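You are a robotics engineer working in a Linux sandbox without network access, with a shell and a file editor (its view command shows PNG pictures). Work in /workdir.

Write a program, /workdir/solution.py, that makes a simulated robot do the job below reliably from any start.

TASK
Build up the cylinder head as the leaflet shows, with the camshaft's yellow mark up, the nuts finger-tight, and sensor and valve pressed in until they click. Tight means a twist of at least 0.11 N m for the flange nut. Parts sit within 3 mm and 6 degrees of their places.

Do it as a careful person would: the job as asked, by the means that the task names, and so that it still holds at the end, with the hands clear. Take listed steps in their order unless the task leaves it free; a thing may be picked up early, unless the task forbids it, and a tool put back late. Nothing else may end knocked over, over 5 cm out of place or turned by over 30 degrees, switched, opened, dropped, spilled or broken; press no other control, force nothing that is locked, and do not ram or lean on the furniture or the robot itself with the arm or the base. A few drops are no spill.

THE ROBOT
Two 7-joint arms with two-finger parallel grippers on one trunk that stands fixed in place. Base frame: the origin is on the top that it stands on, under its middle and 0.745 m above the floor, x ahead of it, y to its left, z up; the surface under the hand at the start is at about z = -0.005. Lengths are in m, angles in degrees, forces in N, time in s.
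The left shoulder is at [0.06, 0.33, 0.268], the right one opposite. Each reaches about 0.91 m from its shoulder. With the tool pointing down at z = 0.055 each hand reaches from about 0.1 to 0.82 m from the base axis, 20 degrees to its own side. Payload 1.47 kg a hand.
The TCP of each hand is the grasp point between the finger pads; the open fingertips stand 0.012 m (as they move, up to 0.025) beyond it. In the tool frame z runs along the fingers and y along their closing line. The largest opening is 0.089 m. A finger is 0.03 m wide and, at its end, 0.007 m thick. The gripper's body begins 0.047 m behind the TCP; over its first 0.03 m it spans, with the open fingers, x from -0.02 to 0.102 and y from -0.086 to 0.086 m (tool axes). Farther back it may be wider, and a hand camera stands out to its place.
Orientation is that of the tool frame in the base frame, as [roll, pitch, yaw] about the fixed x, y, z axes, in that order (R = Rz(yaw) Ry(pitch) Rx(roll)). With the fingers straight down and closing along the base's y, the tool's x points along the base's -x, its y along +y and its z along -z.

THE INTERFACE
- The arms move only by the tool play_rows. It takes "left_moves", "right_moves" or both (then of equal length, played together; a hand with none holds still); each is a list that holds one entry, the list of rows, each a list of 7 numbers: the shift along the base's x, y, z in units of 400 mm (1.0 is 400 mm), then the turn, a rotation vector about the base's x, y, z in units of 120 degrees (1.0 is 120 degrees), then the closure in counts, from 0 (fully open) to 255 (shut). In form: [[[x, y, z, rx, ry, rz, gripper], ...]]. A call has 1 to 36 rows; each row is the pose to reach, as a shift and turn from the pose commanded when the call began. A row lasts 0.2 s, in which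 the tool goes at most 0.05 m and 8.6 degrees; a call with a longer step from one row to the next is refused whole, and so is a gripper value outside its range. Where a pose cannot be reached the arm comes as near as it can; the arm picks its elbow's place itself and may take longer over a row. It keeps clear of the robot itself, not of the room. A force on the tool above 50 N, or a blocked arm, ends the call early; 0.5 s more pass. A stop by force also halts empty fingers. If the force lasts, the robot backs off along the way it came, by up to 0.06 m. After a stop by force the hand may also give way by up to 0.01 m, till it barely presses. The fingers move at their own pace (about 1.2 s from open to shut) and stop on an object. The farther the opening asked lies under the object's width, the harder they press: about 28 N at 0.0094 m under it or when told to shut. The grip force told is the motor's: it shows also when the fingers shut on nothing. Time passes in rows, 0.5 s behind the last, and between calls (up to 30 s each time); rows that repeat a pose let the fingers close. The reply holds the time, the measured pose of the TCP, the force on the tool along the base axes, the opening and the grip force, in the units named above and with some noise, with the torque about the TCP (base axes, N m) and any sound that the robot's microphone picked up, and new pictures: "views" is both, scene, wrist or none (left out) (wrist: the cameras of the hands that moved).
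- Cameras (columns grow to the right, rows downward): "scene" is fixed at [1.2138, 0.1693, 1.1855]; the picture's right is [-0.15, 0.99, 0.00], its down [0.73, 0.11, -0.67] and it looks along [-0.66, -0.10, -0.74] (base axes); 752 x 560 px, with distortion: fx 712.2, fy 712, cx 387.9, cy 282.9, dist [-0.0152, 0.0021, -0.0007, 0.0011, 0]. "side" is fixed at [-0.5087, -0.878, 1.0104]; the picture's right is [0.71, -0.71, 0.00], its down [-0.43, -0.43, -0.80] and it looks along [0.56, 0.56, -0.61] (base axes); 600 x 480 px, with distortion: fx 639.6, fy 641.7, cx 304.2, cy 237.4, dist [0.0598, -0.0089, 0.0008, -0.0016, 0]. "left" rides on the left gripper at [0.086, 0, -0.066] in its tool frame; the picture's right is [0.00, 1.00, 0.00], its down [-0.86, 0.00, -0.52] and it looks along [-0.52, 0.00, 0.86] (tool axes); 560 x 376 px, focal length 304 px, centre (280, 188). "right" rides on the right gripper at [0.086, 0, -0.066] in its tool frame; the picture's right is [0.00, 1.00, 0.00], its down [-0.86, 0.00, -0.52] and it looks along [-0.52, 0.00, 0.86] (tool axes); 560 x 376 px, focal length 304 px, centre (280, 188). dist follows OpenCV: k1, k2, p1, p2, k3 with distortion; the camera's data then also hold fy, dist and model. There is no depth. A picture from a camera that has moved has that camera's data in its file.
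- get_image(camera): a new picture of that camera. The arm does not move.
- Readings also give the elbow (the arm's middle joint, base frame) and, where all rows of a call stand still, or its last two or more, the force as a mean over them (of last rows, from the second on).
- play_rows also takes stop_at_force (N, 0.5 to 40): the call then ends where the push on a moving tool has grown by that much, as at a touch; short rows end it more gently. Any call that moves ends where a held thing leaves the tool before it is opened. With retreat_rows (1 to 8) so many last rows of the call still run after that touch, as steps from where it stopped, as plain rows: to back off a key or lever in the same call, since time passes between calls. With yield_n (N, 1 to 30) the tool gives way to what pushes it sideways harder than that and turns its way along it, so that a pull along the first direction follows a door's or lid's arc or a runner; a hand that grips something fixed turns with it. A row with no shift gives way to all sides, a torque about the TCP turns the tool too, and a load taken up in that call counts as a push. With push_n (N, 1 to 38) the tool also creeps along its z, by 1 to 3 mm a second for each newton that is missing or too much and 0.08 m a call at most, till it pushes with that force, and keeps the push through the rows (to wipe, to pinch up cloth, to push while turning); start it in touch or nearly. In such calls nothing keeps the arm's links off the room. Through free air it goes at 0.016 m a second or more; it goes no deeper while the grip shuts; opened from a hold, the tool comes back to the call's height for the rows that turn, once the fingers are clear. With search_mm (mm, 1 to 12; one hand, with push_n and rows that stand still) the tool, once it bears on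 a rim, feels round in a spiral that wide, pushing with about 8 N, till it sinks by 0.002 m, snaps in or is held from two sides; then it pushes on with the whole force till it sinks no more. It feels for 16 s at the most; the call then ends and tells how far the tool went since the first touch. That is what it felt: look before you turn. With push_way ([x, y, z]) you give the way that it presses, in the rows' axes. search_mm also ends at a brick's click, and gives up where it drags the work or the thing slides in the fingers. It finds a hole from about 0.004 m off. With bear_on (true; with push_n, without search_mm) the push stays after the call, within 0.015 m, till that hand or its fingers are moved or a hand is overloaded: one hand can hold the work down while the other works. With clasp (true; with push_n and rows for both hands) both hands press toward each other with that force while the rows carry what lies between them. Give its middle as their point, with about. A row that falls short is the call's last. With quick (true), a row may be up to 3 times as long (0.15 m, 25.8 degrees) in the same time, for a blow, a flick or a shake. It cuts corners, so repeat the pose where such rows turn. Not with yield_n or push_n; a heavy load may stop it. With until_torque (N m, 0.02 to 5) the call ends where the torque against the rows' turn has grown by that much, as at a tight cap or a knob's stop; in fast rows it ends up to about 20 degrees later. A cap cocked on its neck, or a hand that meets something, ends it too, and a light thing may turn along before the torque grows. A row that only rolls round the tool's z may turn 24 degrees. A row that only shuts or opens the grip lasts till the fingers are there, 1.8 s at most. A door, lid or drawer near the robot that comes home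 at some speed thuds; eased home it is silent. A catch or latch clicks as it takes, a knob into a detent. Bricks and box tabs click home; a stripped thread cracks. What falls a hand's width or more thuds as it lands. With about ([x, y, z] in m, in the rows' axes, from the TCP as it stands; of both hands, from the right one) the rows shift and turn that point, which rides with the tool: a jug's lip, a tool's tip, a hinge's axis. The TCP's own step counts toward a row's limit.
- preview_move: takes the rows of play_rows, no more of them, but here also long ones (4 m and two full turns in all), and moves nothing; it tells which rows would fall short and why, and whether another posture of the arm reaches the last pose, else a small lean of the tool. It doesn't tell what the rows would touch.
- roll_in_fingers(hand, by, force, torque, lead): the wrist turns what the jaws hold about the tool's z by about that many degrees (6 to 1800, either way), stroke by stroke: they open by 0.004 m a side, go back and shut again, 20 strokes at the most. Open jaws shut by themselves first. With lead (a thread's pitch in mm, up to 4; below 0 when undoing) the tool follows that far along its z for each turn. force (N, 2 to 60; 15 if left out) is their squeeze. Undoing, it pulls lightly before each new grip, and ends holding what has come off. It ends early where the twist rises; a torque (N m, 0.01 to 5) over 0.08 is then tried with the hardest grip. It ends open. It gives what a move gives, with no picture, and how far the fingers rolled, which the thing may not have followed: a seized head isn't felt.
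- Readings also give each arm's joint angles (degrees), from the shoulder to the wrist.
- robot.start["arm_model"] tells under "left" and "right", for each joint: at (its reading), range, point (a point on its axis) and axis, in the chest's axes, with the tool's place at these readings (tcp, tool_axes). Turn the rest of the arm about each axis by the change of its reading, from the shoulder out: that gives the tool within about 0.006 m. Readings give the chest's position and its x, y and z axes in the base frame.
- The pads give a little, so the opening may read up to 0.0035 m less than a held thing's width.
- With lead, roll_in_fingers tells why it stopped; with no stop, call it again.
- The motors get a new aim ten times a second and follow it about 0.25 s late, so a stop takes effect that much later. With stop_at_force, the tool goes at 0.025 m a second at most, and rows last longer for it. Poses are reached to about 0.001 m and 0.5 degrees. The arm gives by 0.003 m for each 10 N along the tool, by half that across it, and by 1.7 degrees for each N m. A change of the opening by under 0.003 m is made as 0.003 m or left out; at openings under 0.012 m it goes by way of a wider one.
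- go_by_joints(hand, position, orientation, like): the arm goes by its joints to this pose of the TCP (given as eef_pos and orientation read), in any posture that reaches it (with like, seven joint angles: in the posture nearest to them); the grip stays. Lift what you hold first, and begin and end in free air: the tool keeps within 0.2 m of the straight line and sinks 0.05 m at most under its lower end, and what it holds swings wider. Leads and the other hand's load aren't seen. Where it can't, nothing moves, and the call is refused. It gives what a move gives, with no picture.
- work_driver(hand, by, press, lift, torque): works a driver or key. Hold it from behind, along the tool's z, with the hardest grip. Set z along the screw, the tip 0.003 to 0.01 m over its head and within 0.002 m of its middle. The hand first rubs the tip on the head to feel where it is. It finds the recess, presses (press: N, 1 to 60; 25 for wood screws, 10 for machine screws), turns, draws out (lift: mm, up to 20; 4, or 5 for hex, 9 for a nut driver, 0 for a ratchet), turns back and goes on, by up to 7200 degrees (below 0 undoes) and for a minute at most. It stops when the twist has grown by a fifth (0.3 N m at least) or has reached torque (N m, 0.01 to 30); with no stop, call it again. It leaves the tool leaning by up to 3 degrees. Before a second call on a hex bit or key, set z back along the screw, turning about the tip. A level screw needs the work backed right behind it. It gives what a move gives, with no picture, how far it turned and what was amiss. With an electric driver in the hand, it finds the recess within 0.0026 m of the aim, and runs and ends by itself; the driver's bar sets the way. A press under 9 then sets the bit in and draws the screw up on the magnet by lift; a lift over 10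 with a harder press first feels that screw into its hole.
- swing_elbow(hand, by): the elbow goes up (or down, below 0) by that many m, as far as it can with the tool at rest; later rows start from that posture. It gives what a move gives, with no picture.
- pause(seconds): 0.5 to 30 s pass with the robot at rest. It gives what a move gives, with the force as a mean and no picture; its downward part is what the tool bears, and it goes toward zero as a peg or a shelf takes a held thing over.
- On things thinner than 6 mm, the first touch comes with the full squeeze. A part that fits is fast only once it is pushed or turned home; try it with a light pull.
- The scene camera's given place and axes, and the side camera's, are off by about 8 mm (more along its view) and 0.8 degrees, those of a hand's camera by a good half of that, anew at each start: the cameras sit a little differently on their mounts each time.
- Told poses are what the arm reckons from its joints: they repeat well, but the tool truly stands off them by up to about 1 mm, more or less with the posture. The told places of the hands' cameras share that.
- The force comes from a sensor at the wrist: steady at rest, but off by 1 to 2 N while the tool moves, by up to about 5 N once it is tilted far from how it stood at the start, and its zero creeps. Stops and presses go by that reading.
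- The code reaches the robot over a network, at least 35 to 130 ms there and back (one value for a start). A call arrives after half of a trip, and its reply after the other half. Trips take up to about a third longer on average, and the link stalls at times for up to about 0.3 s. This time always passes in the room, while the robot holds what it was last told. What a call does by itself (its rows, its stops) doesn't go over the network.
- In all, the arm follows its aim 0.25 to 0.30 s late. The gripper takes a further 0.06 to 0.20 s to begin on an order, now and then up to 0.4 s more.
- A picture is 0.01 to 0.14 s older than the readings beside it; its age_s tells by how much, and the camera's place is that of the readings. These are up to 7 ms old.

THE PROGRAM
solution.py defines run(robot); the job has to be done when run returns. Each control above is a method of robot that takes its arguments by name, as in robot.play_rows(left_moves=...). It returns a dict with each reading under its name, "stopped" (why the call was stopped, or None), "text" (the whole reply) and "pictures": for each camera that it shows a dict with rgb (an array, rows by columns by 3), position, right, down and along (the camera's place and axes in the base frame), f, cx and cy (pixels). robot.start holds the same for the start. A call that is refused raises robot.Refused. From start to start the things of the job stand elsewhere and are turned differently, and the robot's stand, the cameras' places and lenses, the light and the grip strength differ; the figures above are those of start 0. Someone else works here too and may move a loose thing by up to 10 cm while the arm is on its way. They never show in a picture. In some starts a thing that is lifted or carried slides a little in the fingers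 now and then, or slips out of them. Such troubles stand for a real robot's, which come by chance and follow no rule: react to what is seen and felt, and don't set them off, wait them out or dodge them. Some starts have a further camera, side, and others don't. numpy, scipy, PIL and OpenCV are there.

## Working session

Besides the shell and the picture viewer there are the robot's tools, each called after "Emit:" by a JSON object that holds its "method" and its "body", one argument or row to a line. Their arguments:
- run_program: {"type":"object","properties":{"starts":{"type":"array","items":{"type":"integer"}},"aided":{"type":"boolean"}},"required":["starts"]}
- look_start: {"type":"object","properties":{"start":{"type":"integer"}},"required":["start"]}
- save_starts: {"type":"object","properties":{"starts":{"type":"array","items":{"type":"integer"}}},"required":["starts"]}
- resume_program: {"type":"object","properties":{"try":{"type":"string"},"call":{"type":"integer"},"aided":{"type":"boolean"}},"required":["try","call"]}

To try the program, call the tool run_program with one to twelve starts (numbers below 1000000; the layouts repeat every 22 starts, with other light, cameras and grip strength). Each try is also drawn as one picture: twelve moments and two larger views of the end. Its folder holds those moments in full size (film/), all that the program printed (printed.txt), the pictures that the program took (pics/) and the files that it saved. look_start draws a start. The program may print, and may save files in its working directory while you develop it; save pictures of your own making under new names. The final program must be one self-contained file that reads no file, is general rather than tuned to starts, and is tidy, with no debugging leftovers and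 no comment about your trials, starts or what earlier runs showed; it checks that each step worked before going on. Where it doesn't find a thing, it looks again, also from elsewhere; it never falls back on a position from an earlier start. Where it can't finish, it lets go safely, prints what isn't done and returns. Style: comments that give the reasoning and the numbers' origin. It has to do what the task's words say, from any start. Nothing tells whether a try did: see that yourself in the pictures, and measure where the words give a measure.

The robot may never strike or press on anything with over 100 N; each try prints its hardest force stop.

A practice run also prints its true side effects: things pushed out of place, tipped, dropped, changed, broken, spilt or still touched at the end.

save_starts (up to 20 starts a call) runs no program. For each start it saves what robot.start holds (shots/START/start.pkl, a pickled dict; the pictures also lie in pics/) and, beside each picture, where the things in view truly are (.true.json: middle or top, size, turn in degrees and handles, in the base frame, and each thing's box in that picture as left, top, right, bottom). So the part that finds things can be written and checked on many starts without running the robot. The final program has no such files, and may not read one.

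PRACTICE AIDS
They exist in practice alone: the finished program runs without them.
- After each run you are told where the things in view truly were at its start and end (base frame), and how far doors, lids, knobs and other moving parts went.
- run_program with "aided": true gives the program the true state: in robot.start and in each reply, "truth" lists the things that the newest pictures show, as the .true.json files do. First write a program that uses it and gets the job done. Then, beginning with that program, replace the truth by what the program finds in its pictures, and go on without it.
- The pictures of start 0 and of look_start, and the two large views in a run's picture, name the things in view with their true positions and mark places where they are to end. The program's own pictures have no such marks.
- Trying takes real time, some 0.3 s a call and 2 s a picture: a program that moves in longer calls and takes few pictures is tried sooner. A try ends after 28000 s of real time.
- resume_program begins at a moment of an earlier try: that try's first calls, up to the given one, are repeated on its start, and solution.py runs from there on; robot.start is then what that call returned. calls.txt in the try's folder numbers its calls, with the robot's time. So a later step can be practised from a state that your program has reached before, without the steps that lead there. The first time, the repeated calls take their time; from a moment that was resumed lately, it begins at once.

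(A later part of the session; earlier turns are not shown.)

```bash
cd /workdir; cat src/50_move.py; cat dev/t22.py; cat dev/t23.py; cat dev/ed.py; cat dev/build.sh
```

```text
# ---------------------------------------------------------------------------- moving a hand

# From this height over its goal, the hand has a last look and then goes straight down.
HOVER = 0.075
# A posture that costs more than this has the elbow down or the shoulder wound up.
CONTORTED = 150


class Hand:
    """One arm with its gripper and camera. The load is what it holds, placed in the tool's frame."""

    def __init__(self, robot, side):
        self.robot, self.side, self.reply = robot, side, robot.start
        self.arm, self.camera = Arm(robot.start, side), Camera()
        self.opening, self.load, self.other = self.gap, None, None
        # Only one arm works at a time; the other one reckons with this posture.
        self.resting = self.joints

    def reading(self, name):
        return np.array(self.reply[f'{self.side}_{name}'])

    @property
    def T(self):
        return pose(self.reading('eef_pos'),
                    Rot.from_euler('xyz', self.reading('orientation'), degrees=True).as_matrix())

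    @property
    def gap(self):
        return float(self.reading('finger_gap'))

    @property
    def joints(self):
        return self.reading('joint angles')

    @property
    def held(self):
        return Thing(self.load.shape, self.T @ self.load.T)

    def holding(self, load):
        """A copy of the hand with another load, to plan with."""
        twin = copy.copy(self)
        twin.load = load
        return twin

    def call(self, control, **arguments):
        """Runs a control and returns why it stopped, if it did."""
        self.reply = getattr(self.robot, control)(**arguments)
        stopped = self.reply['stopped'] or ''
        if self.load and ('left the tool' in stopped or self.gap < 0.005):
            part, self.load = self.held, None
            raise Lost(f'the {part.shape.name} slipped out of the fingers', part.at)
        return stopped

    def rows(self, T, step):
        """A straight move. It starts from the measured pose, so it mends what the last one missed."""
        here = self.T
        shift, swing = (T - here)[:3, 3], Rot.from_matrix((T @ inverse(here))[:3, :3]).as_rotvec(True)
        count = int(min(max(length(shift) / step, length(swing) / 7) + 1, 36))
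        return {f'{self.side}_moves': [[
            np.r_[share * shift / 0.4, share * swing / 120, 255 * max(1 - self.opening / FULL_GAP, 0)]
            .tolist() for share in np.arange(1, count + 1) / count]]}

    def feel(self, T, step=0.005, **how):
        """Moves in a way that may meet something; returns why it stopped, if it did."""
        rows = self.rows(T, step)
        shift = (T - self.T)[:3, 3]
        if length(shift) > 0.02:
            short = re.findall(r'short by ([.\d]+) m and ([.\d]+)', self.robot.preview_move(**rows)['text'])
            # On the way up, the hand gains more room than a small swerve costs it.
            if (np.array(short, float).reshape(-1, 2) > ((0.01, 6) if shift[2] > 0.02 else (0.003, 2))).any():
                raise Failed('the arm cannot go straight there')
        return self.call('play_rows', **rows, **how)

    def move(self, T, step=0.03):
        if self.feel(T, step):
            raise Failed('the hand met something')

    def lower(self, T, step):
        """Goes down to a pose, or until it touches; returns how far above the pose it is then."""
        self.feel(T, step, stop_at_force=5)
        return (self.T - T)[2, 3]

    def press(self, force, depth):
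        """Presses down up to a force, by some depth at most; returns whether it heard a click.

        The arm gives 0.3 to 0.8 mm for each newton, so a step of 1.2 mm adds 4 N at most. Under
        the load it also bends sideways, which would jam a plug, so each step yields to that.
        """
        unloaded, start = self.reading('ft_force'), self.T
        asked = push = gone = np.zeros(3)
        for _ in range(int((depth + force * 0.8 * MM) / 0.0012) + 1):
            step = np.r_[push[:2] * 0.2 * MM, -0.0012]
            self.feel(pose(step) @ self.T)
            asked, gone = asked + step, (self.T - start)[:3, 3]
            push, clicked = self.reading('ft_force') - unloaded, self.heard('snap|click')
            if clicked or push[2] > force or -gone[2] > depth:
                break
        self.feel(pose(gone - asked) @ self.T)
        return clicked

    def heard(self, sounds):
        return bool(re.search(f'heard:.*({sounds})', self.reply['text']))

    def open(self, gap):
        self.load, self.opening = None, gap
        self.feel(self.T)

    def look(self):
        # A row that stands still lets the arm settle first: pictures are older than readings.
        self.feel(self.T, views='wrist')
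        return View(self.reply['pictures'][self.side], self.camera, self.T, self.gap)

    def swept_by_load(self):
        """Points on the load. The camshaft can pivot in the jaws until it meets the gripper, at 35 degrees."""
        if not self.load:
            return np.zeros((0, 3))
        sag = 35 * np.sign(self.load.T[0, 2]) * (self.load.shape is CAMSHAFT)
        return np.concatenate([placed(spin(Y, angle) @ self.load.T, self.load.shape.corners[::7])
                               for angle in {0, sag}])

    def clearance(self, tools, room):
        points = np.r_[skin(round(self.gap, 2), 0.012), self.swept_by_load()]
        return room.clearance(placed(tools, points)).min(-1)

    def slack(self, postures, room):
        """How much nearer the arm might come to anything, in each posture.

        The controller keeps an arm up to 28 mm from itself and the trunk, as they are modelled
        here, and up to 42 mm from the other arm.
        """
        arm, other = self.arm, (self.other.arm.balls(self.other.resting), self.other.arm.radii)
        balls, outer = arm.balls(postures), arm.link > 2
        shoulder = balls[:, arm.link < 2], arm.radii[arm.link < 2]
        carried = placed(arm.tool(postures), self.swept_by_load())
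        gaps = [(room.clearance(balls) - arm.radii - 0.012)[:, outer & (arm.link < 6)]]
        for own, body, margin in ((outer, TRUNK, 0.028), (outer, other, 0.042), (arm.link > 4, shoulder, 0.028)):
            gaps += [distance_to(balls[:, own], *body) - arm.radii[own] - margin,
                     distance_to(carried, *body) - 0.012]
        return np.concatenate(gaps, 1).min(1)

    def posture(self, T, room, near=None):
        """The easiest clear posture for a pose, or the nearest to another, and its cost."""
        postures, best = self.arm.postures(T), (None, np.inf)
        cost = self.arm.strain(postures, T) if near is None else length(postures - near)
        for batch in np.split(cost.argsort(), range(4, len(cost), 40)):
            if not len(batch) or best[1] < cost[batch[0]]:
                break
            slack = self.slack(postures[batch], room)
            total = np.where(slack > 0, cost[batch] + 3000 * np.maximum(0.015 - slack, 0), np.inf)
            if total.min() < best[1]:
                best = postures[batch[total.argmin()]], total.min()
        return best

    def stance(self, T, room, height=HOVER):
        """The posture in free air from which the arm gets smoothly down to a pose, or None."""
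        below, cost = self.posture(T, room)
        top = self.free_air(raised(T, height), room)
        for step in np.linspace(T, top, 2 + int((top - T)[2, 3] / 0.04))[1:]:
            above = self.posture(step, room, below)[0] if cost < CONTORTED else None
            if above is None or self.arm.sweep(below, above) > 0.08:
                return None
            below = above
        return below

    def free_air(self, T, room):
        """The pose, raised until hand and load have 25 mm of room."""
        for height in np.arange(0, 0.6, 0.01):
            if self.clearance(raised(T, height), room) >= 0.025:
                return raised(T, height)
        raise Failed('there is no free air above the place')

    def travel(self, T, room, stance=None):
        """Goes straight up into free air, and from there by the joints to the free air over a pose."""
        if stance is None:
            stance, cost = self.posture(self.free_air(T, room), room)
            if cost > CONTORTED:
                raise Failed('the place is out of reach')
        if self.clearance(self.T, room) < 0.02:
            self.move(self.free_air(self.T, room), 0.02)
        self.swing(stance, room)

    def stations(self, ends, room):
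        """Postures that a way may lead through: over and around its ends, and high over the bench."""
        tools = self.arm.tool(ends)
        steps = np.r_[np.outer((0.05, 0.11, 0.16, 0.22, 0.32), UP), level(ring(0.12, corners=5), 0.05)]
        places = [(pose(step) @ T, end) for end, T in zip(ends, tools) for step in steps]
        places += [(raised(self.outstretched(yaw, 0.36), height), None)
                   for yaw in range(-120, 121, 30) for height in {0, -0.17 * bool(self.load)}]
        if self.load:
            sides = np.r_[ring(0.12, corners=8), ring(0.22, corners=8)]
            places += [(self.free_air(pose((*side, z - T[2, 3])) @ T, room), end)
                       for end, T in zip(ends, tools) for side in sides for z in tools[:, 2, 3]]
        found = [self.posture(T, room, near) for T, near in places]
        return [posture for posture, cost in found if cost < np.inf]

    def swing(self, goal, room):
        """Takes the cheapest clear chain of joint moves; a stop costs as much as 30 degrees of travel.

        A part that slips rolls about as far as it fell. So a load is kept low for as long as may be.
        """
        ends = np.array([self.joints, goal])
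        postures = np.array([*ends, *self.stations(ends, room)])
        cost = length((postures[:, None] - postures) * [1, 2, 1, 1, 0.5, 0.5, 0.3]) + 30
        if self.load:
            places = placed(self.arm.tool(postures), self.load.at[None])
            lines = np.linspace(places, places.swapaxes(0, 1), 9)
            cost *= ((lines[..., 2] - room.floor)**2).mean(0) + 0.05**2
            # Ways that lead straight through something are tried last.
            cost[room.from_things(lines).min(0) < 0.015] *= 20
        here = refusals = 0
        clear = functools.cache(lambda a, b: self.way_is_clear(postures[a], postures[b], room))
        while here != 1:
            following = dijkstra(cost, indices=1, return_predecessors=True)[1]
            if following[here] < 0 or refusals > 3:
                raise Failed('there is no clear way')
            a = here
            while a != 1 and clear(a, following[a]):
                a = following[a]
            if a == 1 and self.go_by_joints(postures[following[here]]):
                here = following[here]
                continue
            if a == 1:
                a, refusals, postures[here] = here, refusals + 1, self.joints
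                clear.cache_clear()
            cost[a, following[a]] = cost[following[a], a] = np.inf

    def outstretched(self, yaw, radius):
        """A pose high over the bench, in the direction yaw from the shoulder."""
        place = self.arm.shoulder + turn(UP, np.radians(yaw)) @ [radius, 0, 0.15]
        return pose(place) @ pointing_down(yaw)

    def way_is_clear(self, start, goal, room):
        """From a tight spot, any way will do on which it gets no tighter."""
        postures = np.linspace(start, goal, 3 + int(abs(goal - start).max() / 2))
        return all(spare.min() > min(spare[0], 0) - MM for spare in (
            self.clearance(self.arm.tool(postures), room) - 0.015, self.slack(postures, room)))

    def go_by_joints(self, goal):
        """Turns all joints evenly to a posture; returns whether the controller went along.

        On a wide or sagging arc, or a long move through odd postures, it may seek a posture and
        a way of its own, blind to the room. Such moves are cut into pieces.
        """
        def in_one_piece(postures, points):
            bulge = length(points - np.linspace(points[0], points[-1], len(points))).max()
            odd = postures[:, 5].min() < 25 or abs(postures[:, 4]).max() > 70
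            return (bulge < 0.17 and points[:, 2].min() > points[[0, -1], 2].min() - 0.035
                    and not (odd and np.ptp(postures, axis=0).max() > 22))

        postures, most = np.linspace(self.joints, goal, 33), 32
        while len(postures) > 1 and most:
            tools = self.arm.tool(postures[:most + 1])
            end = max((k for k in range(1, len(tools))
                       if in_one_piece(postures[:k + 1], tools[:k + 1, :3, 3])), default=1)
            try:
                stopped = self.call(
                    'go_by_joints', hand=self.side, position=tools[end, :3, 3].tolist(),
                    orientation=Rot.from_matrix(tools[end, :3, :3]).as_euler('xyz', True).tolist(),
                    like=postures[end].tolist())
            except self.robot.Refused:
                most = end // 2
                continue
            if stopped or abs(self.joints - postures[end]).max() > 60:
                raise Failed('the arm did not get where it was sent')
            postures = postures[end:]
        return len(postures) == 1


# recomputes the clutter of the run's first state from its survey pictures; checks the leaflet
exec(open('dev/drops.py').read()); leaf=pickle.load(open('/tmp/leaf.pkl','rb')); ims=[]
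for s in map(int,ARGS):
    run=f'037_start{s}'; job=load_state(run+'/state00.pkl'); cams={h.side:h.camera for h in job.hands}
    V=[load_view(f,cams) for f in sorted(glob.glob(f'runs/{run}/v0[0-3]?.png')) if json.load(open(f[:-4]+'.json'))['stack']==['begin','survey']]
    t=time.time(); job.map_clutter(V); t=time.time()-t
    for f in glob.glob(f'runs/{run}/state*.pkl'):
        st=pickle.load(open(f,'rb')); st.update(clutter=job.clutter,bench=job.bench,tall=job.tall,leaflet=np.float32(job.leaflet)); pickle.dump(st,open(f,'wb'))
    if s in leaf:
        foot,nn=leaf[s]; print(s,len(V),round(t),[int(1e3*job.leaflet[BENCH.index(foot-unit(nn*[1,1,0])*d/1e3)]-max(d,0)*1.732) for d in (-10,-5,0,5,10,20,40,80)])
    m=np.dstack([np.uint8(np.clip(a/.3,0,1)**.5*255) for a in (job.clutter,job.clutter,job.clutter+job.leaflet)]); m[~job.bench&(job.clutter+job.leaflet==0)]=(90,0,0); m[BENCH.cover(job.head.clouds())]=(0,160,0)
    cv2.imwrite(f'/tmp/m{s}.png',cv2.resize(m,None,fx=.31,fy=.31,interpolation=cv2.INTER_AREA))
exec(open('dev/drops.py').read())
run='037_start33'; job=load_state(run+'/state00.pkl'); job.fitted=job.seats[:3]; cams={h.side:h.camera for h in job.hands}
V=lambda a,b:[load_view(f'runs/{run}/v{i:03d}.png',cams) for i in range(a,b)]
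A,B=V(20,32),V(138,150)
tr=[t for t in json.load(open(B[-1].name[:-4]+'.json'))['truth'] if t['centre'][2]>.08]; print([(t['name'],t['centre'],t['tilt']) for t in tr]); print([s.at for s in job.fitted])
for added in (job.fitted[:2],job.fitted[:1]+job.fitted[2:3],job.fitted[1:]):
    t=time.time(); side=[v for v in B if v.hand=='right']; p,sc=changed_place(A,side,job.head,added); print(p,sc,time.time()-t)
p=np.array(max(tr,key=lambda t:t['tilt'])['centre'])+[.003,-.003,.004]
W=best_views(Thing(INLET,pose(p)),B,[job.head],4); t=time.time(); b=tumbled(INLET,p,W,[job.head]); print(b[:2],b.part.at,np.degrees(np.arccos(b.part.T[2,2])),time.time()-t)
sheet([draw(v,[b.part],crop=45) for v in W],4)
def sub(f,a,b):
    import glob
    f=glob.glob(f'/workdir/src/{f}*.py')[0] if '/' not in f else f
    s=open(f).read(); assert s.count(a)==1,(f,a,s.count(a)); open(f,'w').write(s.replace(a,b))
def redef(f,name,new):
    import glob,re
    f=glob.glob(f'/workdir/src/{f}*.py')[0]; L=open(f).read().split('\n')
    i=[k for k,l in enumerate(L) if re.match(rf'\s*(def|class) {name}\b',l)]; assert len(i)==1,(name,i); i=i[0]
    ind=len(L[i])-len(L[i].lstrip()); j=i+1
    while j<len(L) and (not L[j].strip() or len(L[j])-len(L[j].lstrip())>ind): j+=1
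    while not L[j-1].strip(): j-=1
    if not new:
        while j<len(L) and not L[j].strip(): j+=1
    open(f,'w').write('\n'.join(L[:i]+(new.strip('\n').split('\n') if new else [])+L[j:]))
#!/bin/sh
cd /workdir && cat src/[0-9]*.py dev/wrap.py $1 > solution.py && python -c "import solution" && wc -l solution.py
```

```bash
cd /workdir; cat src/40_find.py; cat dev/mc.py; cat dev/all.sh; cat dev/wrap.py
```

```text
# ---------------------------------------------------------------------------- reading the bench

def learn_colours(views, head):
    """Notes how each camera renders the bare bench and the colourless metal of the deck."""
    deck = placed(head.T, np.mgrid[-0.056:0.06:0.028, -0.15:0.151:0.01, 0:1].reshape(3, -1).T)
    bench = np.mgrid[0.14:0.6:0.02, -0.4:0.5:0.02, 0:1].reshape(3, -1).T
    for camera in {view.camera for view in views}:
        grey, green = (np.concatenate([
            view.sample(view.project(points)[None])[0][view.sees(points, [head, STAND])]
            for view in views if view.camera is camera]) for points in (deck, bench))
        # The brighter half of the deck may be burnt out to white.
        camera.grey = np.median(grey[grey[:, 0] <= np.median(grey[:, 0])], 0)
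        camera.bench = np.median(green, 0)


def tints(colour):
    """From colours in which the bench is (0, 1, .) and grey (., 0, 0): how much each looks like
    bench, and how much like brass or wood, from 0 to 1.

    Both benches, green and blue, have more green than red. So have shiny sides that mirror
    them; only top faces can be relied on to stand out.
    """
    light, green, red = np.moveaxis(colour, -1, 0)
    warm = np.clip((red - 0.2) / 0.2, 0, 1) * (green < 1)
    bench = np.clip((green - 0.35) / 0.3, 0, 1) * np.clip((0.7 - light) / 0.2, 0, 1)
    return bench * (1 - warm), warm


def balanced(view):
    grey, bench = view.camera.grey, view.camera.bench
    colour = (view.colour - np.float32(grey)) / np.float32([1, bench[1] - grey[1], 1])
    colour[view.rgb[..., 0] > 248, 1] = 0
    green = abs(colour[..., 1] - 1) < 0.3
    colour[..., 0] -= np.median(colour[green, 0]) if green.mean() > 0.05 else bench[0] - grey[0]
    return colour


def see_through(view, fixtures):
    """The pixels that show open bench or a fixture, and so empty space in front of it."""
    colour = cv2.GaussianBlur(balanced(view), (0, 0), 1.0)
    bench, warm = tints(colour)
    # A green carton or a mirroring side is told from the bench by the sharp edge around it.
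    slope = sum(cv2.Sobel(colour[..., :2], -1, *way)**2 for way in ((1, 0), (0, 1))) / 64
    smooth = (bench > 0.5) & (slope @ np.float32([1, 0.16]) < 0.04**2) & (colour[..., 1] < 1.9)
    _, labels = cv2.connectedComponents(np.uint8(smooth), connectivity=4)
    area = np.bincount(labels.ravel())
    wide = (area > 1500) & (np.bincount(labels.ravel(), colour[..., 1].ravel()) < 1.5 * area)
    clear = (wide[labels] & smooth) | (view.outline(fixtures) & (warm < 0.5))
    # Specks of dirt and the seams along the fixtures are closed up.
    return ~grown(~grown(clear, 3), 3) & ~view.fingers


def carve(views, head, floor):
    """How high things stand on the bench, or may stand where no picture shows; and the bench's extent."""
    grid, fixtures = Grid(cell=2 * BENCH.cell), [Thing(HEAD_BULK, head.T), STAND]
    through = [np.uint8(see_through(view, fixtures)) * 255 for view in views]
    heights, rising = np.zeros(grid.shape, np.float32), True
    for height in np.r_[0.006:0.06:0.006, 0.06:0.305:0.012]:
        z, solid = floor + height, np.ones(grid.shape, bool)
        for view, clear in zip(views, through):
            if view.eye[2] > z + 0.02:
                solid &= (view.flatten(clear, grid, z) < 200) | view.shadow(fixtures, grid, z)
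        # Up to 45 mm a top face may stand on sides that look like bench; higher up nothing floats.
        rising = solid & (rising | (height < 0.045))
        heights[rising] = height + 0.004
    # Furniture beyond the edge may pass for bench in one picture, but not in most of them.
    votes = sum(view.flatten(np.float32(clear) - 140 * ~view.fingers, grid, floor)
                for view, clear in zip(views, through))
    heights, votes = (np.kron(cells, np.ones((2, 2), np.float32)) for cells in (heights, votes))
    wide_open = grown(~grown((heights > 0) | (votes <= 0), 15), 12)
    extent = BENCH.cover([BENCH.point(*np.nonzero(wide_open))])
    # No picture shows what is behind the columns, and the hands do not go there.
    unseen = Thing(Shape([(box(90, 700, -40), 0, 0)]), pose())
    known = grown(BENCH.cover(head.clouds() + FEET.clouds() + unseen.clouds()), 3)
    # Tall things at the bench's edge stand partly outside of what is seen to be bench.
    return heights * ((extent | grown(extent & (heights > 0.09), 40)) & ~known), extent


def leaflet_in(heights):
    """The heights of the leaflet, which stands on the robot's right and leans back by 30 degrees.

    The pictures bound it only as a steep wall, but rolling parts fetch up against its foot.
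    """
    cells = level(BENCH.point(*np.indices(BENCH.shape)).reshape(-1, 2), 0)
    front = (heights > 0) & (np.roll(heights, 1, 0) == 0) & (np.roll(heights, -25, 0) > 0.09)
    fronts = cells[front.ravel() & (cells[:, 1] < 0)]
    foot = max((fronts[length(np.cross(fronts - a, unit(b - a))) < 0.003]
                for a, b in itertools.combinations(fronts[::10], 2)), key=len, default=[])
    # The foot is 0.42 m long; half of it must show. Its lowest 5 mm pass for bench.
    if len(foot) * BENCH.cell < 0.21:
        return np.zeros(BENCH.shape)
    skew = np.degrees(np.arctan(np.polyfit(foot[:, 1], foot[:, 0], 1)[0]))
    behind, along, _ = placed(spin(UP, skew), cells - foot.mean(0)).T.reshape(3, *BENCH.shape)
    slope = np.maximum(behind + 0.005, 0) / np.tan(np.radians(30)) * (abs(along) < 0.3)
    # Loose parts beside its ends stand apart from it, and are lower than it would be there.
    heights = cv2.dilate(heights, disc(4))
    blobs = ndimage.label(heights > np.clip(slope - 0.02, 0, 0.06))[0]
    return np.minimum(slope, heights) * (blobs == np.median(blobs[BENCH.index(foot)]))


class Mosaic:
    """The pictures merged on a level plane: what lies at that height comes out sharp."""

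    def __init__(self, views, grid, z, fixtures):
        self.grid = grid
        total = np.zeros(grid.shape + (4,), np.float32)
        x, y = (np.float32(low + grid.cell * np.arange(n)) for low, n in zip(grid.low, grid.shape))
        for view in views:
            flat = view.flatten(np.dstack([balanced(view), np.float32(~view.fingers)]), grid, z)
            # Views from straight above count most: they show the least of the things' sides.
            aside = (x[:, None] - float(view.eye[0]))**2 + (y - float(view.eye[1]))**2
            weight = flat[..., 3] * cv2.blur(flat[..., 3], (15, 15))**6 / (0.02 + aside)**2
            flat[..., 3] = 1
            total += flat * (weight * ~view.shadow(fixtures, grid, z))[..., None]
        self.colour = total[..., :3] / np.maximum(total[..., 3:], 1e-3)
        bench, self.warm = tints(self.colour)
        self.solid = (1 - bench) * (total[..., 3] > 1)
        self.edges = edge_field(self.colour * np.float32([1, 0.5, 1]), 0.08)

    def matches(self, thing):
        """For each cell, how well the thing's outline would match with its origin there."""
        reach = self.grid.cell * np.ceil(length(thing.shape.corners).max() / self.grid.cell + 3)
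        fine = Grid([-reach - self.grid.cell / 3] * 2, [reach + self.grid.cell * 2 / 3] * 2,
                    self.grid.cell / 3)
        inside = cv2.resize(np.float32(fine.cover(thing.clouds())), None, fx=1 / 3, fy=1 / 3,
                            interpolation=cv2.INTER_AREA)
        outline = edge_field(inside[..., None], 0.5)
        edges = sum(cv2.filter2D(a, -1, b) for a, b in zip(self.edges, outline))
        tint = 0.5 + 0.5 * self.warm if thing.shape.brass else 1 - self.warm
        filled = cv2.filter2D(self.solid * tint, -1, inside / inside.sum())
        return np.float32(edges / np.hypot(*outline).sum() * filled)


def edge_field(image, soft):
    """Edge directions as doubled angles, so that it is the same which side is the darker."""
    dx, dy = (cv2.Sobel(image, -1, *way).reshape(image.shape) / 8 for way in ((0, 1), (1, 0)))
    power = dot(dx, dx) + dot(dy, dy) + soft**2
    return (dot(dx, dx) - dot(dy, dy)) / power, 2 * dot(dx, dy) / power


# Monte Carlo: can a dropped part be fetched and brought? args: seed, count, mode
exec(open('dev/drops.py').read()); fit=lambda *a,**k:(1,100); recognise=lambda *a,**k:1; VERB=False
seed,count,mode=int(ARGS[0]),int(ARGS[1]),ARGS[2]; rng=np.random.default_rng(seed); LAY=[]
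def lay(s,hand,T): LAY.append(ypr(T).split()[-1]); _lay(s,hand,T)
def ins(s,p):
    rest=min(p.shape.rests,key=lambda r:abs(r-p.T)[2,2]); p.T=pose([*p.at[:2],s.floor])@spin(UP,heading(p.T[:3,2])+90 if abs(rest[2,2])<.9 else heading(p.T[:3,0]))@rest; return True
Job.lay_down=lay; Job.inspect=ins; Job.portraits=lambda s:[]; _print=print; print=lambda *a,**k:0
for n in range(count):
    s=rng.choice([22,23,24,25,26,27,28,29,32,33,37,38]); job=load_state(f'037_start{s}/state00.pkl'); k=rng.choice([1,5,9,12,13,14,18,19] if mode!='odd' else [12,18,19]); seat=job.seats[k]; kind=seat.shape
    job.fitted=job.seats[:k]; order=[x.shape for x in job.seats]; job.loose=[p for p in job.loose if order.index(p.shape)>k]; job.map_room()
    rest=kind.rests[rng.integers(mode=='odd',len(kind.rests))] if kind not in PLUGS or mode=='odd' else kind.rests[0]
    for _ in range(4000):
        p=Thing(kind,pose([rng.uniform(.1,.7),rng.uniform(-.55,.6),job.floor])@spin(UP,rng.uniform(0,360))@rest); P=placed(p.T,kind.corners); i=BENCH.index(P)
        d=job.room.from_things(P).min(); 
        if d<.001 or not job.bench[i].all() or distance_to(P,*TRUNK).min()<.02: continue
        leaf=job.leaflet[BENCH.index(P+.012*X)].any(); wall=Room(job.floor,np.full(BENCH.shape,-1.),[job.head]).from_things(P).min()<.008 if mode=='wall' and d<.008 else 0
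        if (mode=='leaf' and leaf) or (mode=='wall' and wall) or (mode=='odd' and d>.02) or mode=='any': break
    job.loose.append(p); LAY.clear(); t=time.process_time(); at=p.at; rel=placed(inverse(job.head.T),at)
    def nosurvey(): raise Failed('survey')
    job.survey=nosurvey; ok=job.persist(job.install,seat,attempts=3)
    _print('ok ' if ok else 'BAD',s,kind.name,'tilt %.0f'%np.degrees(np.arccos(rest[2,2])),(at[:2]*1e3).round(),'rel',(rel[:2]*1e3).round(),'setb',job.setbacks,'lays',*LAY,'cpu %.0f'%(time.process_time()-t),flush=True)
#!/bin/sh
cd /workdir; export OMP_NUM_THREADS=1 OPENBLAS_NUM_THREADS=1
for n in ${@:-0 1 2 3 4 5 6 7 8 9 10 11 12 13 14 15 16 17 18 19 20 21}; do echo $n; done | xargs -P2 -I{} sh -c 'timeout 240 python -u dev/plan.py {} > /tmp/plan{}.txt 2>&1 || echo "  TIMEOUT/CRASH" >> /tmp/plan{}.txt'
for n in ${@:-0 1 2 3 4 5 6 7 8 9 10 11 12 13 14 15 16 17 18 19 20 21}; do grep 'layout\|FAILED\|TIMEOUT\|Error\|cpu.*{' /tmp/plan$n.txt | cut -c1-150 | tail -12; done


# ---- dev wrapper
import json, pickle, time, traceback
KINDS={k.name:k for k in(INLET,EXHAUST,CAP,NUT,SENSOR,VALVE,CAMSHAFT)}
D={'n':0,'calls':0,'t':0,'job':None,'stack':[]}
def log(*a):
    with open('log.txt','a') as f: f.write(f"[{D['t']:.0f} c{D['calls']}] "+' '.join(str(x) for x in a)+'\n')
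def mm(v): return (np.asarray(v)*1000).round(1).tolist()
def state(job):
    return dict(head=job.head.T,clutter=job.clutter,bench=job.bench,tall=job.tall,leaflet=np.float32(job.leaflet),loose=[(p.shape.name,p.T) for p in job.loose],seats=[(p.shape.name,p.T) for p in job.seats],
      fitted=[job.seats.index(s) for s in job.fitted],cams=[h.camera.__dict__ for h in job.hands],resting=[h.resting for h in job.hands],at_work=job.at_work and job.at_work.side)
def set_leaflet(job,st):
    job.leaflet=st['leaflet'] if 'leaflet' in st else leaflet_in(cv2.erode(job.clutter,disc(0)))
    job.clutter[job.leaflet>0]=0
class Spy:
    def __init__(s,r): s._r=r; s.start=r.start; s.Refused=r.Refused
    def __getattr__(s,n):
        f=getattr(s._r,n)
        def g(**k):
            try: r=f(**k)
            except s.Refused as e: log('   refused',n,str(e)[:30],'from',D.get(k.get('hand')),'to',np.round(k.get('like',0)).tolist()); raise
            D['calls']+=1; D['t']=r.get('time',D['t'])
            if n=='preview_move' and 'short' in r['text']: log('   preview',r['text'][:220])
            if n!='preview_move':
                h=k.get('hand') or ('left' if 'left_moves' in k else 'right')
                D[h]=np.round(r[h+'_joint angles']).tolist()
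                if 'like' in k and abs(np.array(D[h])-k['like']).max()>15: log('   OTHER POSTURE',D[h],np.round(k['like']).tolist())
                extra={a:b for a,b in k.items() if a in('stop_at_force','push_n','search_mm','by')}
                heard=re.findall('heard:.*',r['text'])
                with open('moves.txt','a') as o: o.write(f"{D['calls']} {D['t']:.1f} {n} {h} {extra} p{mm(r[h+'_eef_pos'])} o{r[h+'_orientation']} F{r[h+'_ft_force']} M{r[h+'_torque']} g{r[h+'_finger_gap']} J{[int(x) for x in D[h]]} {r['stopped']} {heard}\n")
                if r['stopped'] or heard or n=='roll_in_fingers': log('  ',n,extra,'z',mm(r[h+'_eef_pos'][2]),'F',r[h+'_ft_force'],(r['stopped'] or ' '.join(re.findall('stopped:.*',r['text'])))[:70],*heard)
            return r
        return g
_look=Hand.look
def look(hand):
    v=_look(hand); c=hand.reply['pictures'][hand.side]; name=f"v{D['n']:03d}"; D['n']+=1; h=hand.side; job=D['job']
    cv2.imwrite(name+'.png',c['rgb'][:,:,::-1])
    d={k:np.asarray(x).tolist() for k,x in c.items() if k!='rgb'}
    d.update({'hand':h,h+'_pos':hand.reply[h+'_eef_pos'],h+'_ori':hand.reply[h+'_orientation'],h+'_gap':hand.gap,'stack':D['stack'],'mount':hand.camera.mount.tolist(),
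      'load':hand.load and (hand.load.shape.name,hand.load.T.tolist()),'fitted':len(job.fitted),'truth':hand.reply.get('truth'),'loose':[(p.shape.name,p.T.tolist()) for p in job.loose]})
    json.dump(d,open(name+'.json','w')); v.name=name; D['truth']=d['truth']
    return v
Hand.look=look
_fit=fit
def fit(thing,views,twists,others=()):
    T=thing.T; r=_fit(thing,views,twists,others)
    if 'spot_parts' not in D['stack'] and not D.get('quiet'): log('   fit',getattr(thing.shape,'name','head'),[v.name for v in views],'share %.2f px %d'%r,'moved',mm((thing.T-T)[:3,3]),'%.1f deg'%degrees_apart(T,thing.T))
    return r
_rec=recognise
def recognise(p,views,others,thorough=False):
    T=p.T; D['quiet']=1; r=_rec(p,views,others,thorough); D['quiet']=0
    tr=[(mm(t['centre']-p.at),t['tilt']) for t in D.get('truth') or [] if t['name']==p.shape.name and math.dist(t['centre'],p.at)<.02 and p.shape is not CAMSHAFT]
    log('   INSPECT' if thorough else '   recognise',p.shape.name,*[v.name for v in views[:1]],*([len(views),mm(p.at)] if thorough else []),'tilt %.0f'%np.degrees(np.arccos(p.T[2,2].clip(-1,1))),'true',*tr,'share %.2f'%r,'moved',mm((p.T-T)[:3,3]),'%.1f deg'%degrees_apart(T,p.T),'mark %.1f'%mark_angle(p) if p.shape is CAMSHAFT else ''); return r
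def print(*a): log('PRINT',*a)
def trace(name,describe=None,after=None):
    f=getattr(Job,name,None)
    if not f: return
    def g(job,*a,**k):
        D['job']=job; D['stack']=D['stack']+[name]
        if describe: log(name,describe(job,*a))
        try: r=f(job,*a,**k)
        except Failed as e:
            raise
        finally: D['stack']=D['stack'][:-1]
        if after: after(job,r,*a)
        return r
    setattr(Job,name,g)
def ypr(T): return f"yaw {heading(np.cross(UP,T[:3,1])):.0f} lean {np.degrees(np.arccos(min(1,-T[2,2])))*np.sign(T[2,0]+1e-6):.0f}"
def dump(job,*a): pickle.dump(state(job),open(f"state{len(job.fitted):02d}.pkl",'wb')); log('STATE',len(job.fitted),'cpu',round(time.process_time()))
trace('begin',None,dump); trace('install',lambda j,s:f'{s.shape.name} {mm(s.at)}',dump)
trace('survey',lambda j:''); trace('search',lambda j,p:mm(p)); trace('spot_parts',None,lambda j,r,*a:log('missing',{k.name:v for k,v in j.missing().items()},'odd',[(p.shape.name,mm(p.at),round(p.T[2,2],1)) for p in j.loose if not lies_right(p)]))
trace('pick',lambda j,p,h,g:f'{p.shape.name} {mm(p.at)} {h.side} {ypr(g.T)} w {mm(g.width)} open {mm(g.opening)}',lambda j,r,p,h,g:log('   gap',h.gap))
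trace('lay_down',lambda j,h,T:f'{mm(T[:3,3])} {ypr(T)}')
trace('bring',None,lambda j,T,s,h:log('   brought',ypr(T),'off',mm((h.T-T)[:3,3]),'J',h.joints.round().tolist()))
_cp,_tu=changed_place,tumbled
def on_head(): return [(t['name'][:8],mm(t['centre']),t['tilt']) for t in D.get('truth') or [] if t['centre'][2]>.08 and all(math.dist(t['centre'],s.at)>.004 for s in D['job'].fitted) and t['name']!='camshaft']
def changed_place(b,a,*r):
    p,s=_cp(b,a,*r); log('   CHANGE',*[v.name for v in b[:1]+a[:1]],len(b),len(a),mm(p),'score %.2f'%s,'true',on_head()); return p,s
def tumbled(kind,place,views,others):
    b=_tu(kind,place,views,others); log('   TUMBLED',kind.name,views[0].name,len(views),mm(b.part.at),'tilt %.0f'%np.degrees(np.arccos(b.part.T[2,2].clip(-1,1))),'share %.2f'%b.share); return b
for _n in('portraits','spot_on_head','check_load','tighten','click_home','check_camshaft','finish'): trace(_n)
def restore(robot,path):
    st=pickle.load(open('/workdir/runs/'+path,'rb')); n=int(re.search(r'start(\d+)',path)[1])
    if 'arm_model' not in robot.start:
        s0=pickle.load(open(f'/workdir/shots/{n%22}/start.pkl','rb')); robot.start={**s0,**robot.start}
    job=D['job']=Job(robot); job.head=Thing(HEAD,st['head']); job.clutter,job.bench,job.tall=st['clutter'],st['bench'],st['tall']; set_leaflet(job,st)
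    job.loose=[Thing(KINDS[n],T) for n,T in st['loose']]; job.seats=[Thing(KINDS[n],T) for n,T in st['seats']]; job.fitted=[job.seats[k] for k in st['fitted']]
    for h,c,r in zip(job.hands,st['cams'],st['resting']):
        h.camera.__dict__.update(c); h.resting=r
        if h.side==st['at_work']: job.at_work=h
    job.map_room(); return job
_run=run
def watchdog():
    import os,sys,threading
    main=threading.get_ident()
    def watch():
        t0=time.time(); calls,cpu=-1,0
        while True:
            threading.Event().wait(5)
            if D['calls']!=calls: calls,cpu=D['calls'],time.process_time()
            if time.process_time()-cpu>400 or time.time()-t0>5400:
                log('WATCHDOG',''.join(traceback.format_stack(sys._current_frames()[main])[-8:])); os._exit(3)
    threading.Thread(target=watch,daemon=True).start()
def run(robot):
    watchdog()
    try: _run(Spy(robot))
    except Exception: log('CRASH',traceback.format_exc())
    log('END cpu',round(time.process_time()))
```

```bash
cd /workdir; cat dev/drops.py | head -40; grep -n "SENSOR =\|VALVE =" -A6 src/20_shapes.py | head -40; grep -n "class Shape" -A50 src/20_shapes.py | head -80; grep "sensor" runs/040_start59/log.txt | cut -c1-170 | head -30
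```

```text
__name__='x'; import sys; ARGS=sys.argv[1:]; sys.argv=['x','0','0']
exec(open('dev/plan.py').read()); fit=real_fit
def cams_of(run):
    st=pickle.load(open(f'runs/{run}/state00.pkl','rb')); cams={}
    for h,c in zip(('left','right'),st['cams']): cams[h]=Camera(); cams[h].__dict__.update(c)
    return st,cams
def drops():
    for f in sorted(glob.glob('runs/*/drops.jsonl')):
        run=f.split('/')[1]; st,cams=cams_of(run)
        for l in open(f):
            d=json.loads(l); d['run']=run; d['head']=Thing(HEAD,st['head']); d['floor']=st['head'][2,3]-DECK*MM; d['st']=st; d['cams']=cams
            d['V']=[load_view(f'runs/{run}/{v}.png',cams) for v in d['views']]; yield d
def search_views(d):
    n=int(d['views'][0][1:])-1; V=[]
    while n>0 and json.load(open(f"runs/{d['run']}/v{n:03d}.json"))['stack'][-1:]==['search']: V.append(load_view(f"runs/{d['run']}/v{n:03d}.png",d['cams'])); n-=1
    return V
def labelled(last,runs=('029','034','035')):
    "yields run, view, believed Thing, truth entry or None, head"
    for r in sorted(glob.glob('runs/*')):
        run=r[5:]
        if run[:3] not in runs or not glob.glob(r+'/state00.pkl'): continue
        st,cams=cams_of(run); head=Thing(HEAD,st['head'])
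        for f in sorted(glob.glob(r+'/v*.json')):
            d=json.load(open(f))
            if d['stack'][-1:]!=[last]: continue
            v=load_view(f[:-5]+'.png',cams); v.d=d
            if d['load']: p=Thing(KINDS[d['load'][0]],v.tool@np.array(d['load'][1]))
            else:
                aim=placed(v.tool,.02*UP)-HOVER*UP
                p=min((Thing(KINDS[n],np.array(T)) for n,T in d['loose']),key=lambda t:length(t.at-aim))
                if length(p.at-aim)>.03: continue
            tr=[t for t in d['truth'] or [] if t['name']==p.shape.name and math.dist(t['centre'],p.at)<.012]
            yield run,v,p,tr[0] if tr else None,head
180:SENSOR = plug('sensor', 5.9, 10.7, 11.1, brass=False)
181:VALVE = plug('valve', 8.2, 13.4, 16.3, brass=True)
182-PLUGS = SENSOR, VALVE
183-# The camshaft's z runs from the middle journal to the sprocket, and its y toward the yellow mark.
184-LOBES = {-137: 225, -101: 315, -65: 45, -30: 315, 30: 225, 65: 135, 101: 45, 137: 135}
185-CAMSHAFT = Kind('camshaft', [(ring(10), -182, 195), (ring(25.5), 195, 201),
186-                             (ring(14), 154, 156), (ring(14), 178, 180)]
187-                + [(ring(11.4), z - 10, z + 10) for z in BEARINGS]
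34:class Shape:
35-    """Convex prisms (outline, bottom, top) along z, and lines that show on their faces."""
36-
37-    def __init__(self, prisms, marks=()):
38-        self.prisms = [(outline * MM, low * MM, high * MM) for outline, low, high in prisms]
39-        rims = [level(outline, z) for outline, *ends in self.prisms for z in ends]
40-        self.lines = [closed(rim) for rim in rims] + [mark * MM for mark in marks]
41-        self.clouds = [np.r_[a, b] for a, b in zip(rims[::2], rims[1::2])]
42-        self.corners = np.concatenate(rims)
43-        self.faces = []
44-        for outline, low, high in self.prisms:
45-            normals = unit(np.cross(level(np.roll(outline, -1, 0) - outline, 0), UP))
46-            self.faces.append((np.r_[normals, [UP, -UP]],
47-                               np.r_[dot(normals[:, :2], outline), high, -low]))
48-
49-    def edges(self, eye):
50-        """Starts and ends of all edges and contours as seen from a point in the shape's frame."""
51-        starts, ends = [line[:-1] for line in self.lines], [line[1:] for line in self.lines]
52-        for (outline, low, high), (normals, offsets) in zip(self.prisms, self.faces):
53-            facing = (normals @ eye > offsets)[:-2]
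54-            sharp = dot(normals[:-2], np.roll(normals[:-2], 1, 0)) < 0.8
55-            upright = outline[sharp | (facing != np.roll(facing, 1))]
56-            starts.append(level(upright, low))
57-            ends.append(level(upright, high))
58-        return np.concatenate(starts), np.concatenate(ends)
59-
60-    def hides(self, points, eye):
61-        """Which lines of sight pass through the shape, deeper than a skin of 0.15 mm."""
62-        hidden = np.zeros(len(points), bool)
63-        for normals, offsets in self.faces:
64-            rate = (eye - points) @ normals.T + 1e-12
65-            crossing = (offsets - 0.15 * MM - points @ normals.T) / rate
66-            enters = np.where(rate < 0, crossing, 0).max(1, initial=0)
67-            hidden |= enters < np.where(rate > 0, crossing, 1).min(1, initial=1)
68-        return hidden
69-
70-
71-class Thing:
72-    """A shape at a pose."""
73-
74-    def __init__(self, shape, T):
75-        self.shape, self.T = shape, T
76-
77-    @property
78-    def at(self):
79-        return self.T[:3, 3]
80-
81-    def clouds(self):
82-        return [placed(self.T, cloud) for cloud in self.shape.clouds]
83-
84-    def seen_from(self, T):
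[2815 c1264] install sensor [313.2, 16.1, 123.8]
[2844 c1276] pick sensor [437.8, 29.0, 6.9] left yaw 12 lean -12 w 21.0 open 33.0
[2858 c1282]    recognise sensor v231 tilt 90 true share 0.42 moved [-0.9, -0.2, 0.0] 3.5 deg 
[2871 c1290] PRINT Setback: the fingers did not meet the sensor as expected.
[2927 c1310]    INSPECT sensor v236 4 [654.3, 223.5, 14.7] tilt 84 true share 0.20 moved [-15.0, -4.7, 7.8] 177.9 deg 
[2952 c1320]    INSPECT sensor v240 4 [430.2, 58.3, 6.9] tilt 90 true share 0.25 moved [-3.0, -0.7, 0.0] 20.3 deg 
[2974 c1329]    INSPECT sensor v244 4 [434.2, 24.6, 6.9] tilt 90 true share 0.43 moved [-0.7, -0.1, 0.0] 1.6 deg 
[2974 c1329] install sensor [313.2, 16.1, 123.8]
[2974 c1329] pick sensor [434.2, 24.6, 6.9] left yaw 16 lean -10 w 21.0 open 33.0
[2992 c1335]    recognise sensor v248 tilt 90 true share 0.45 moved [-0.2, -0.3, 0.0] 2.6 deg 
[2999 c1340] install sensor [313.2, 16.1, 123.8]
[2999 c1340] PRINT Setback: no sensor can be gripped.
[2999 c1340] install sensor [313.2, 16.1, 123.8]
[2999 c1340] PRINT Setback: no sensor can be gripped.
[2999 c1340] install sensor [313.2, 16.1, 123.8]
[2999 c1340] PRINT Setback: no sensor can be gripped.
[2999 c1340] install sensor [313.2, 16.1, 123.8]
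[2999 c1340] PRINT Setback: no sensor can be gripped.
[2999 c1340] PRINT GAVE UP sensor
```

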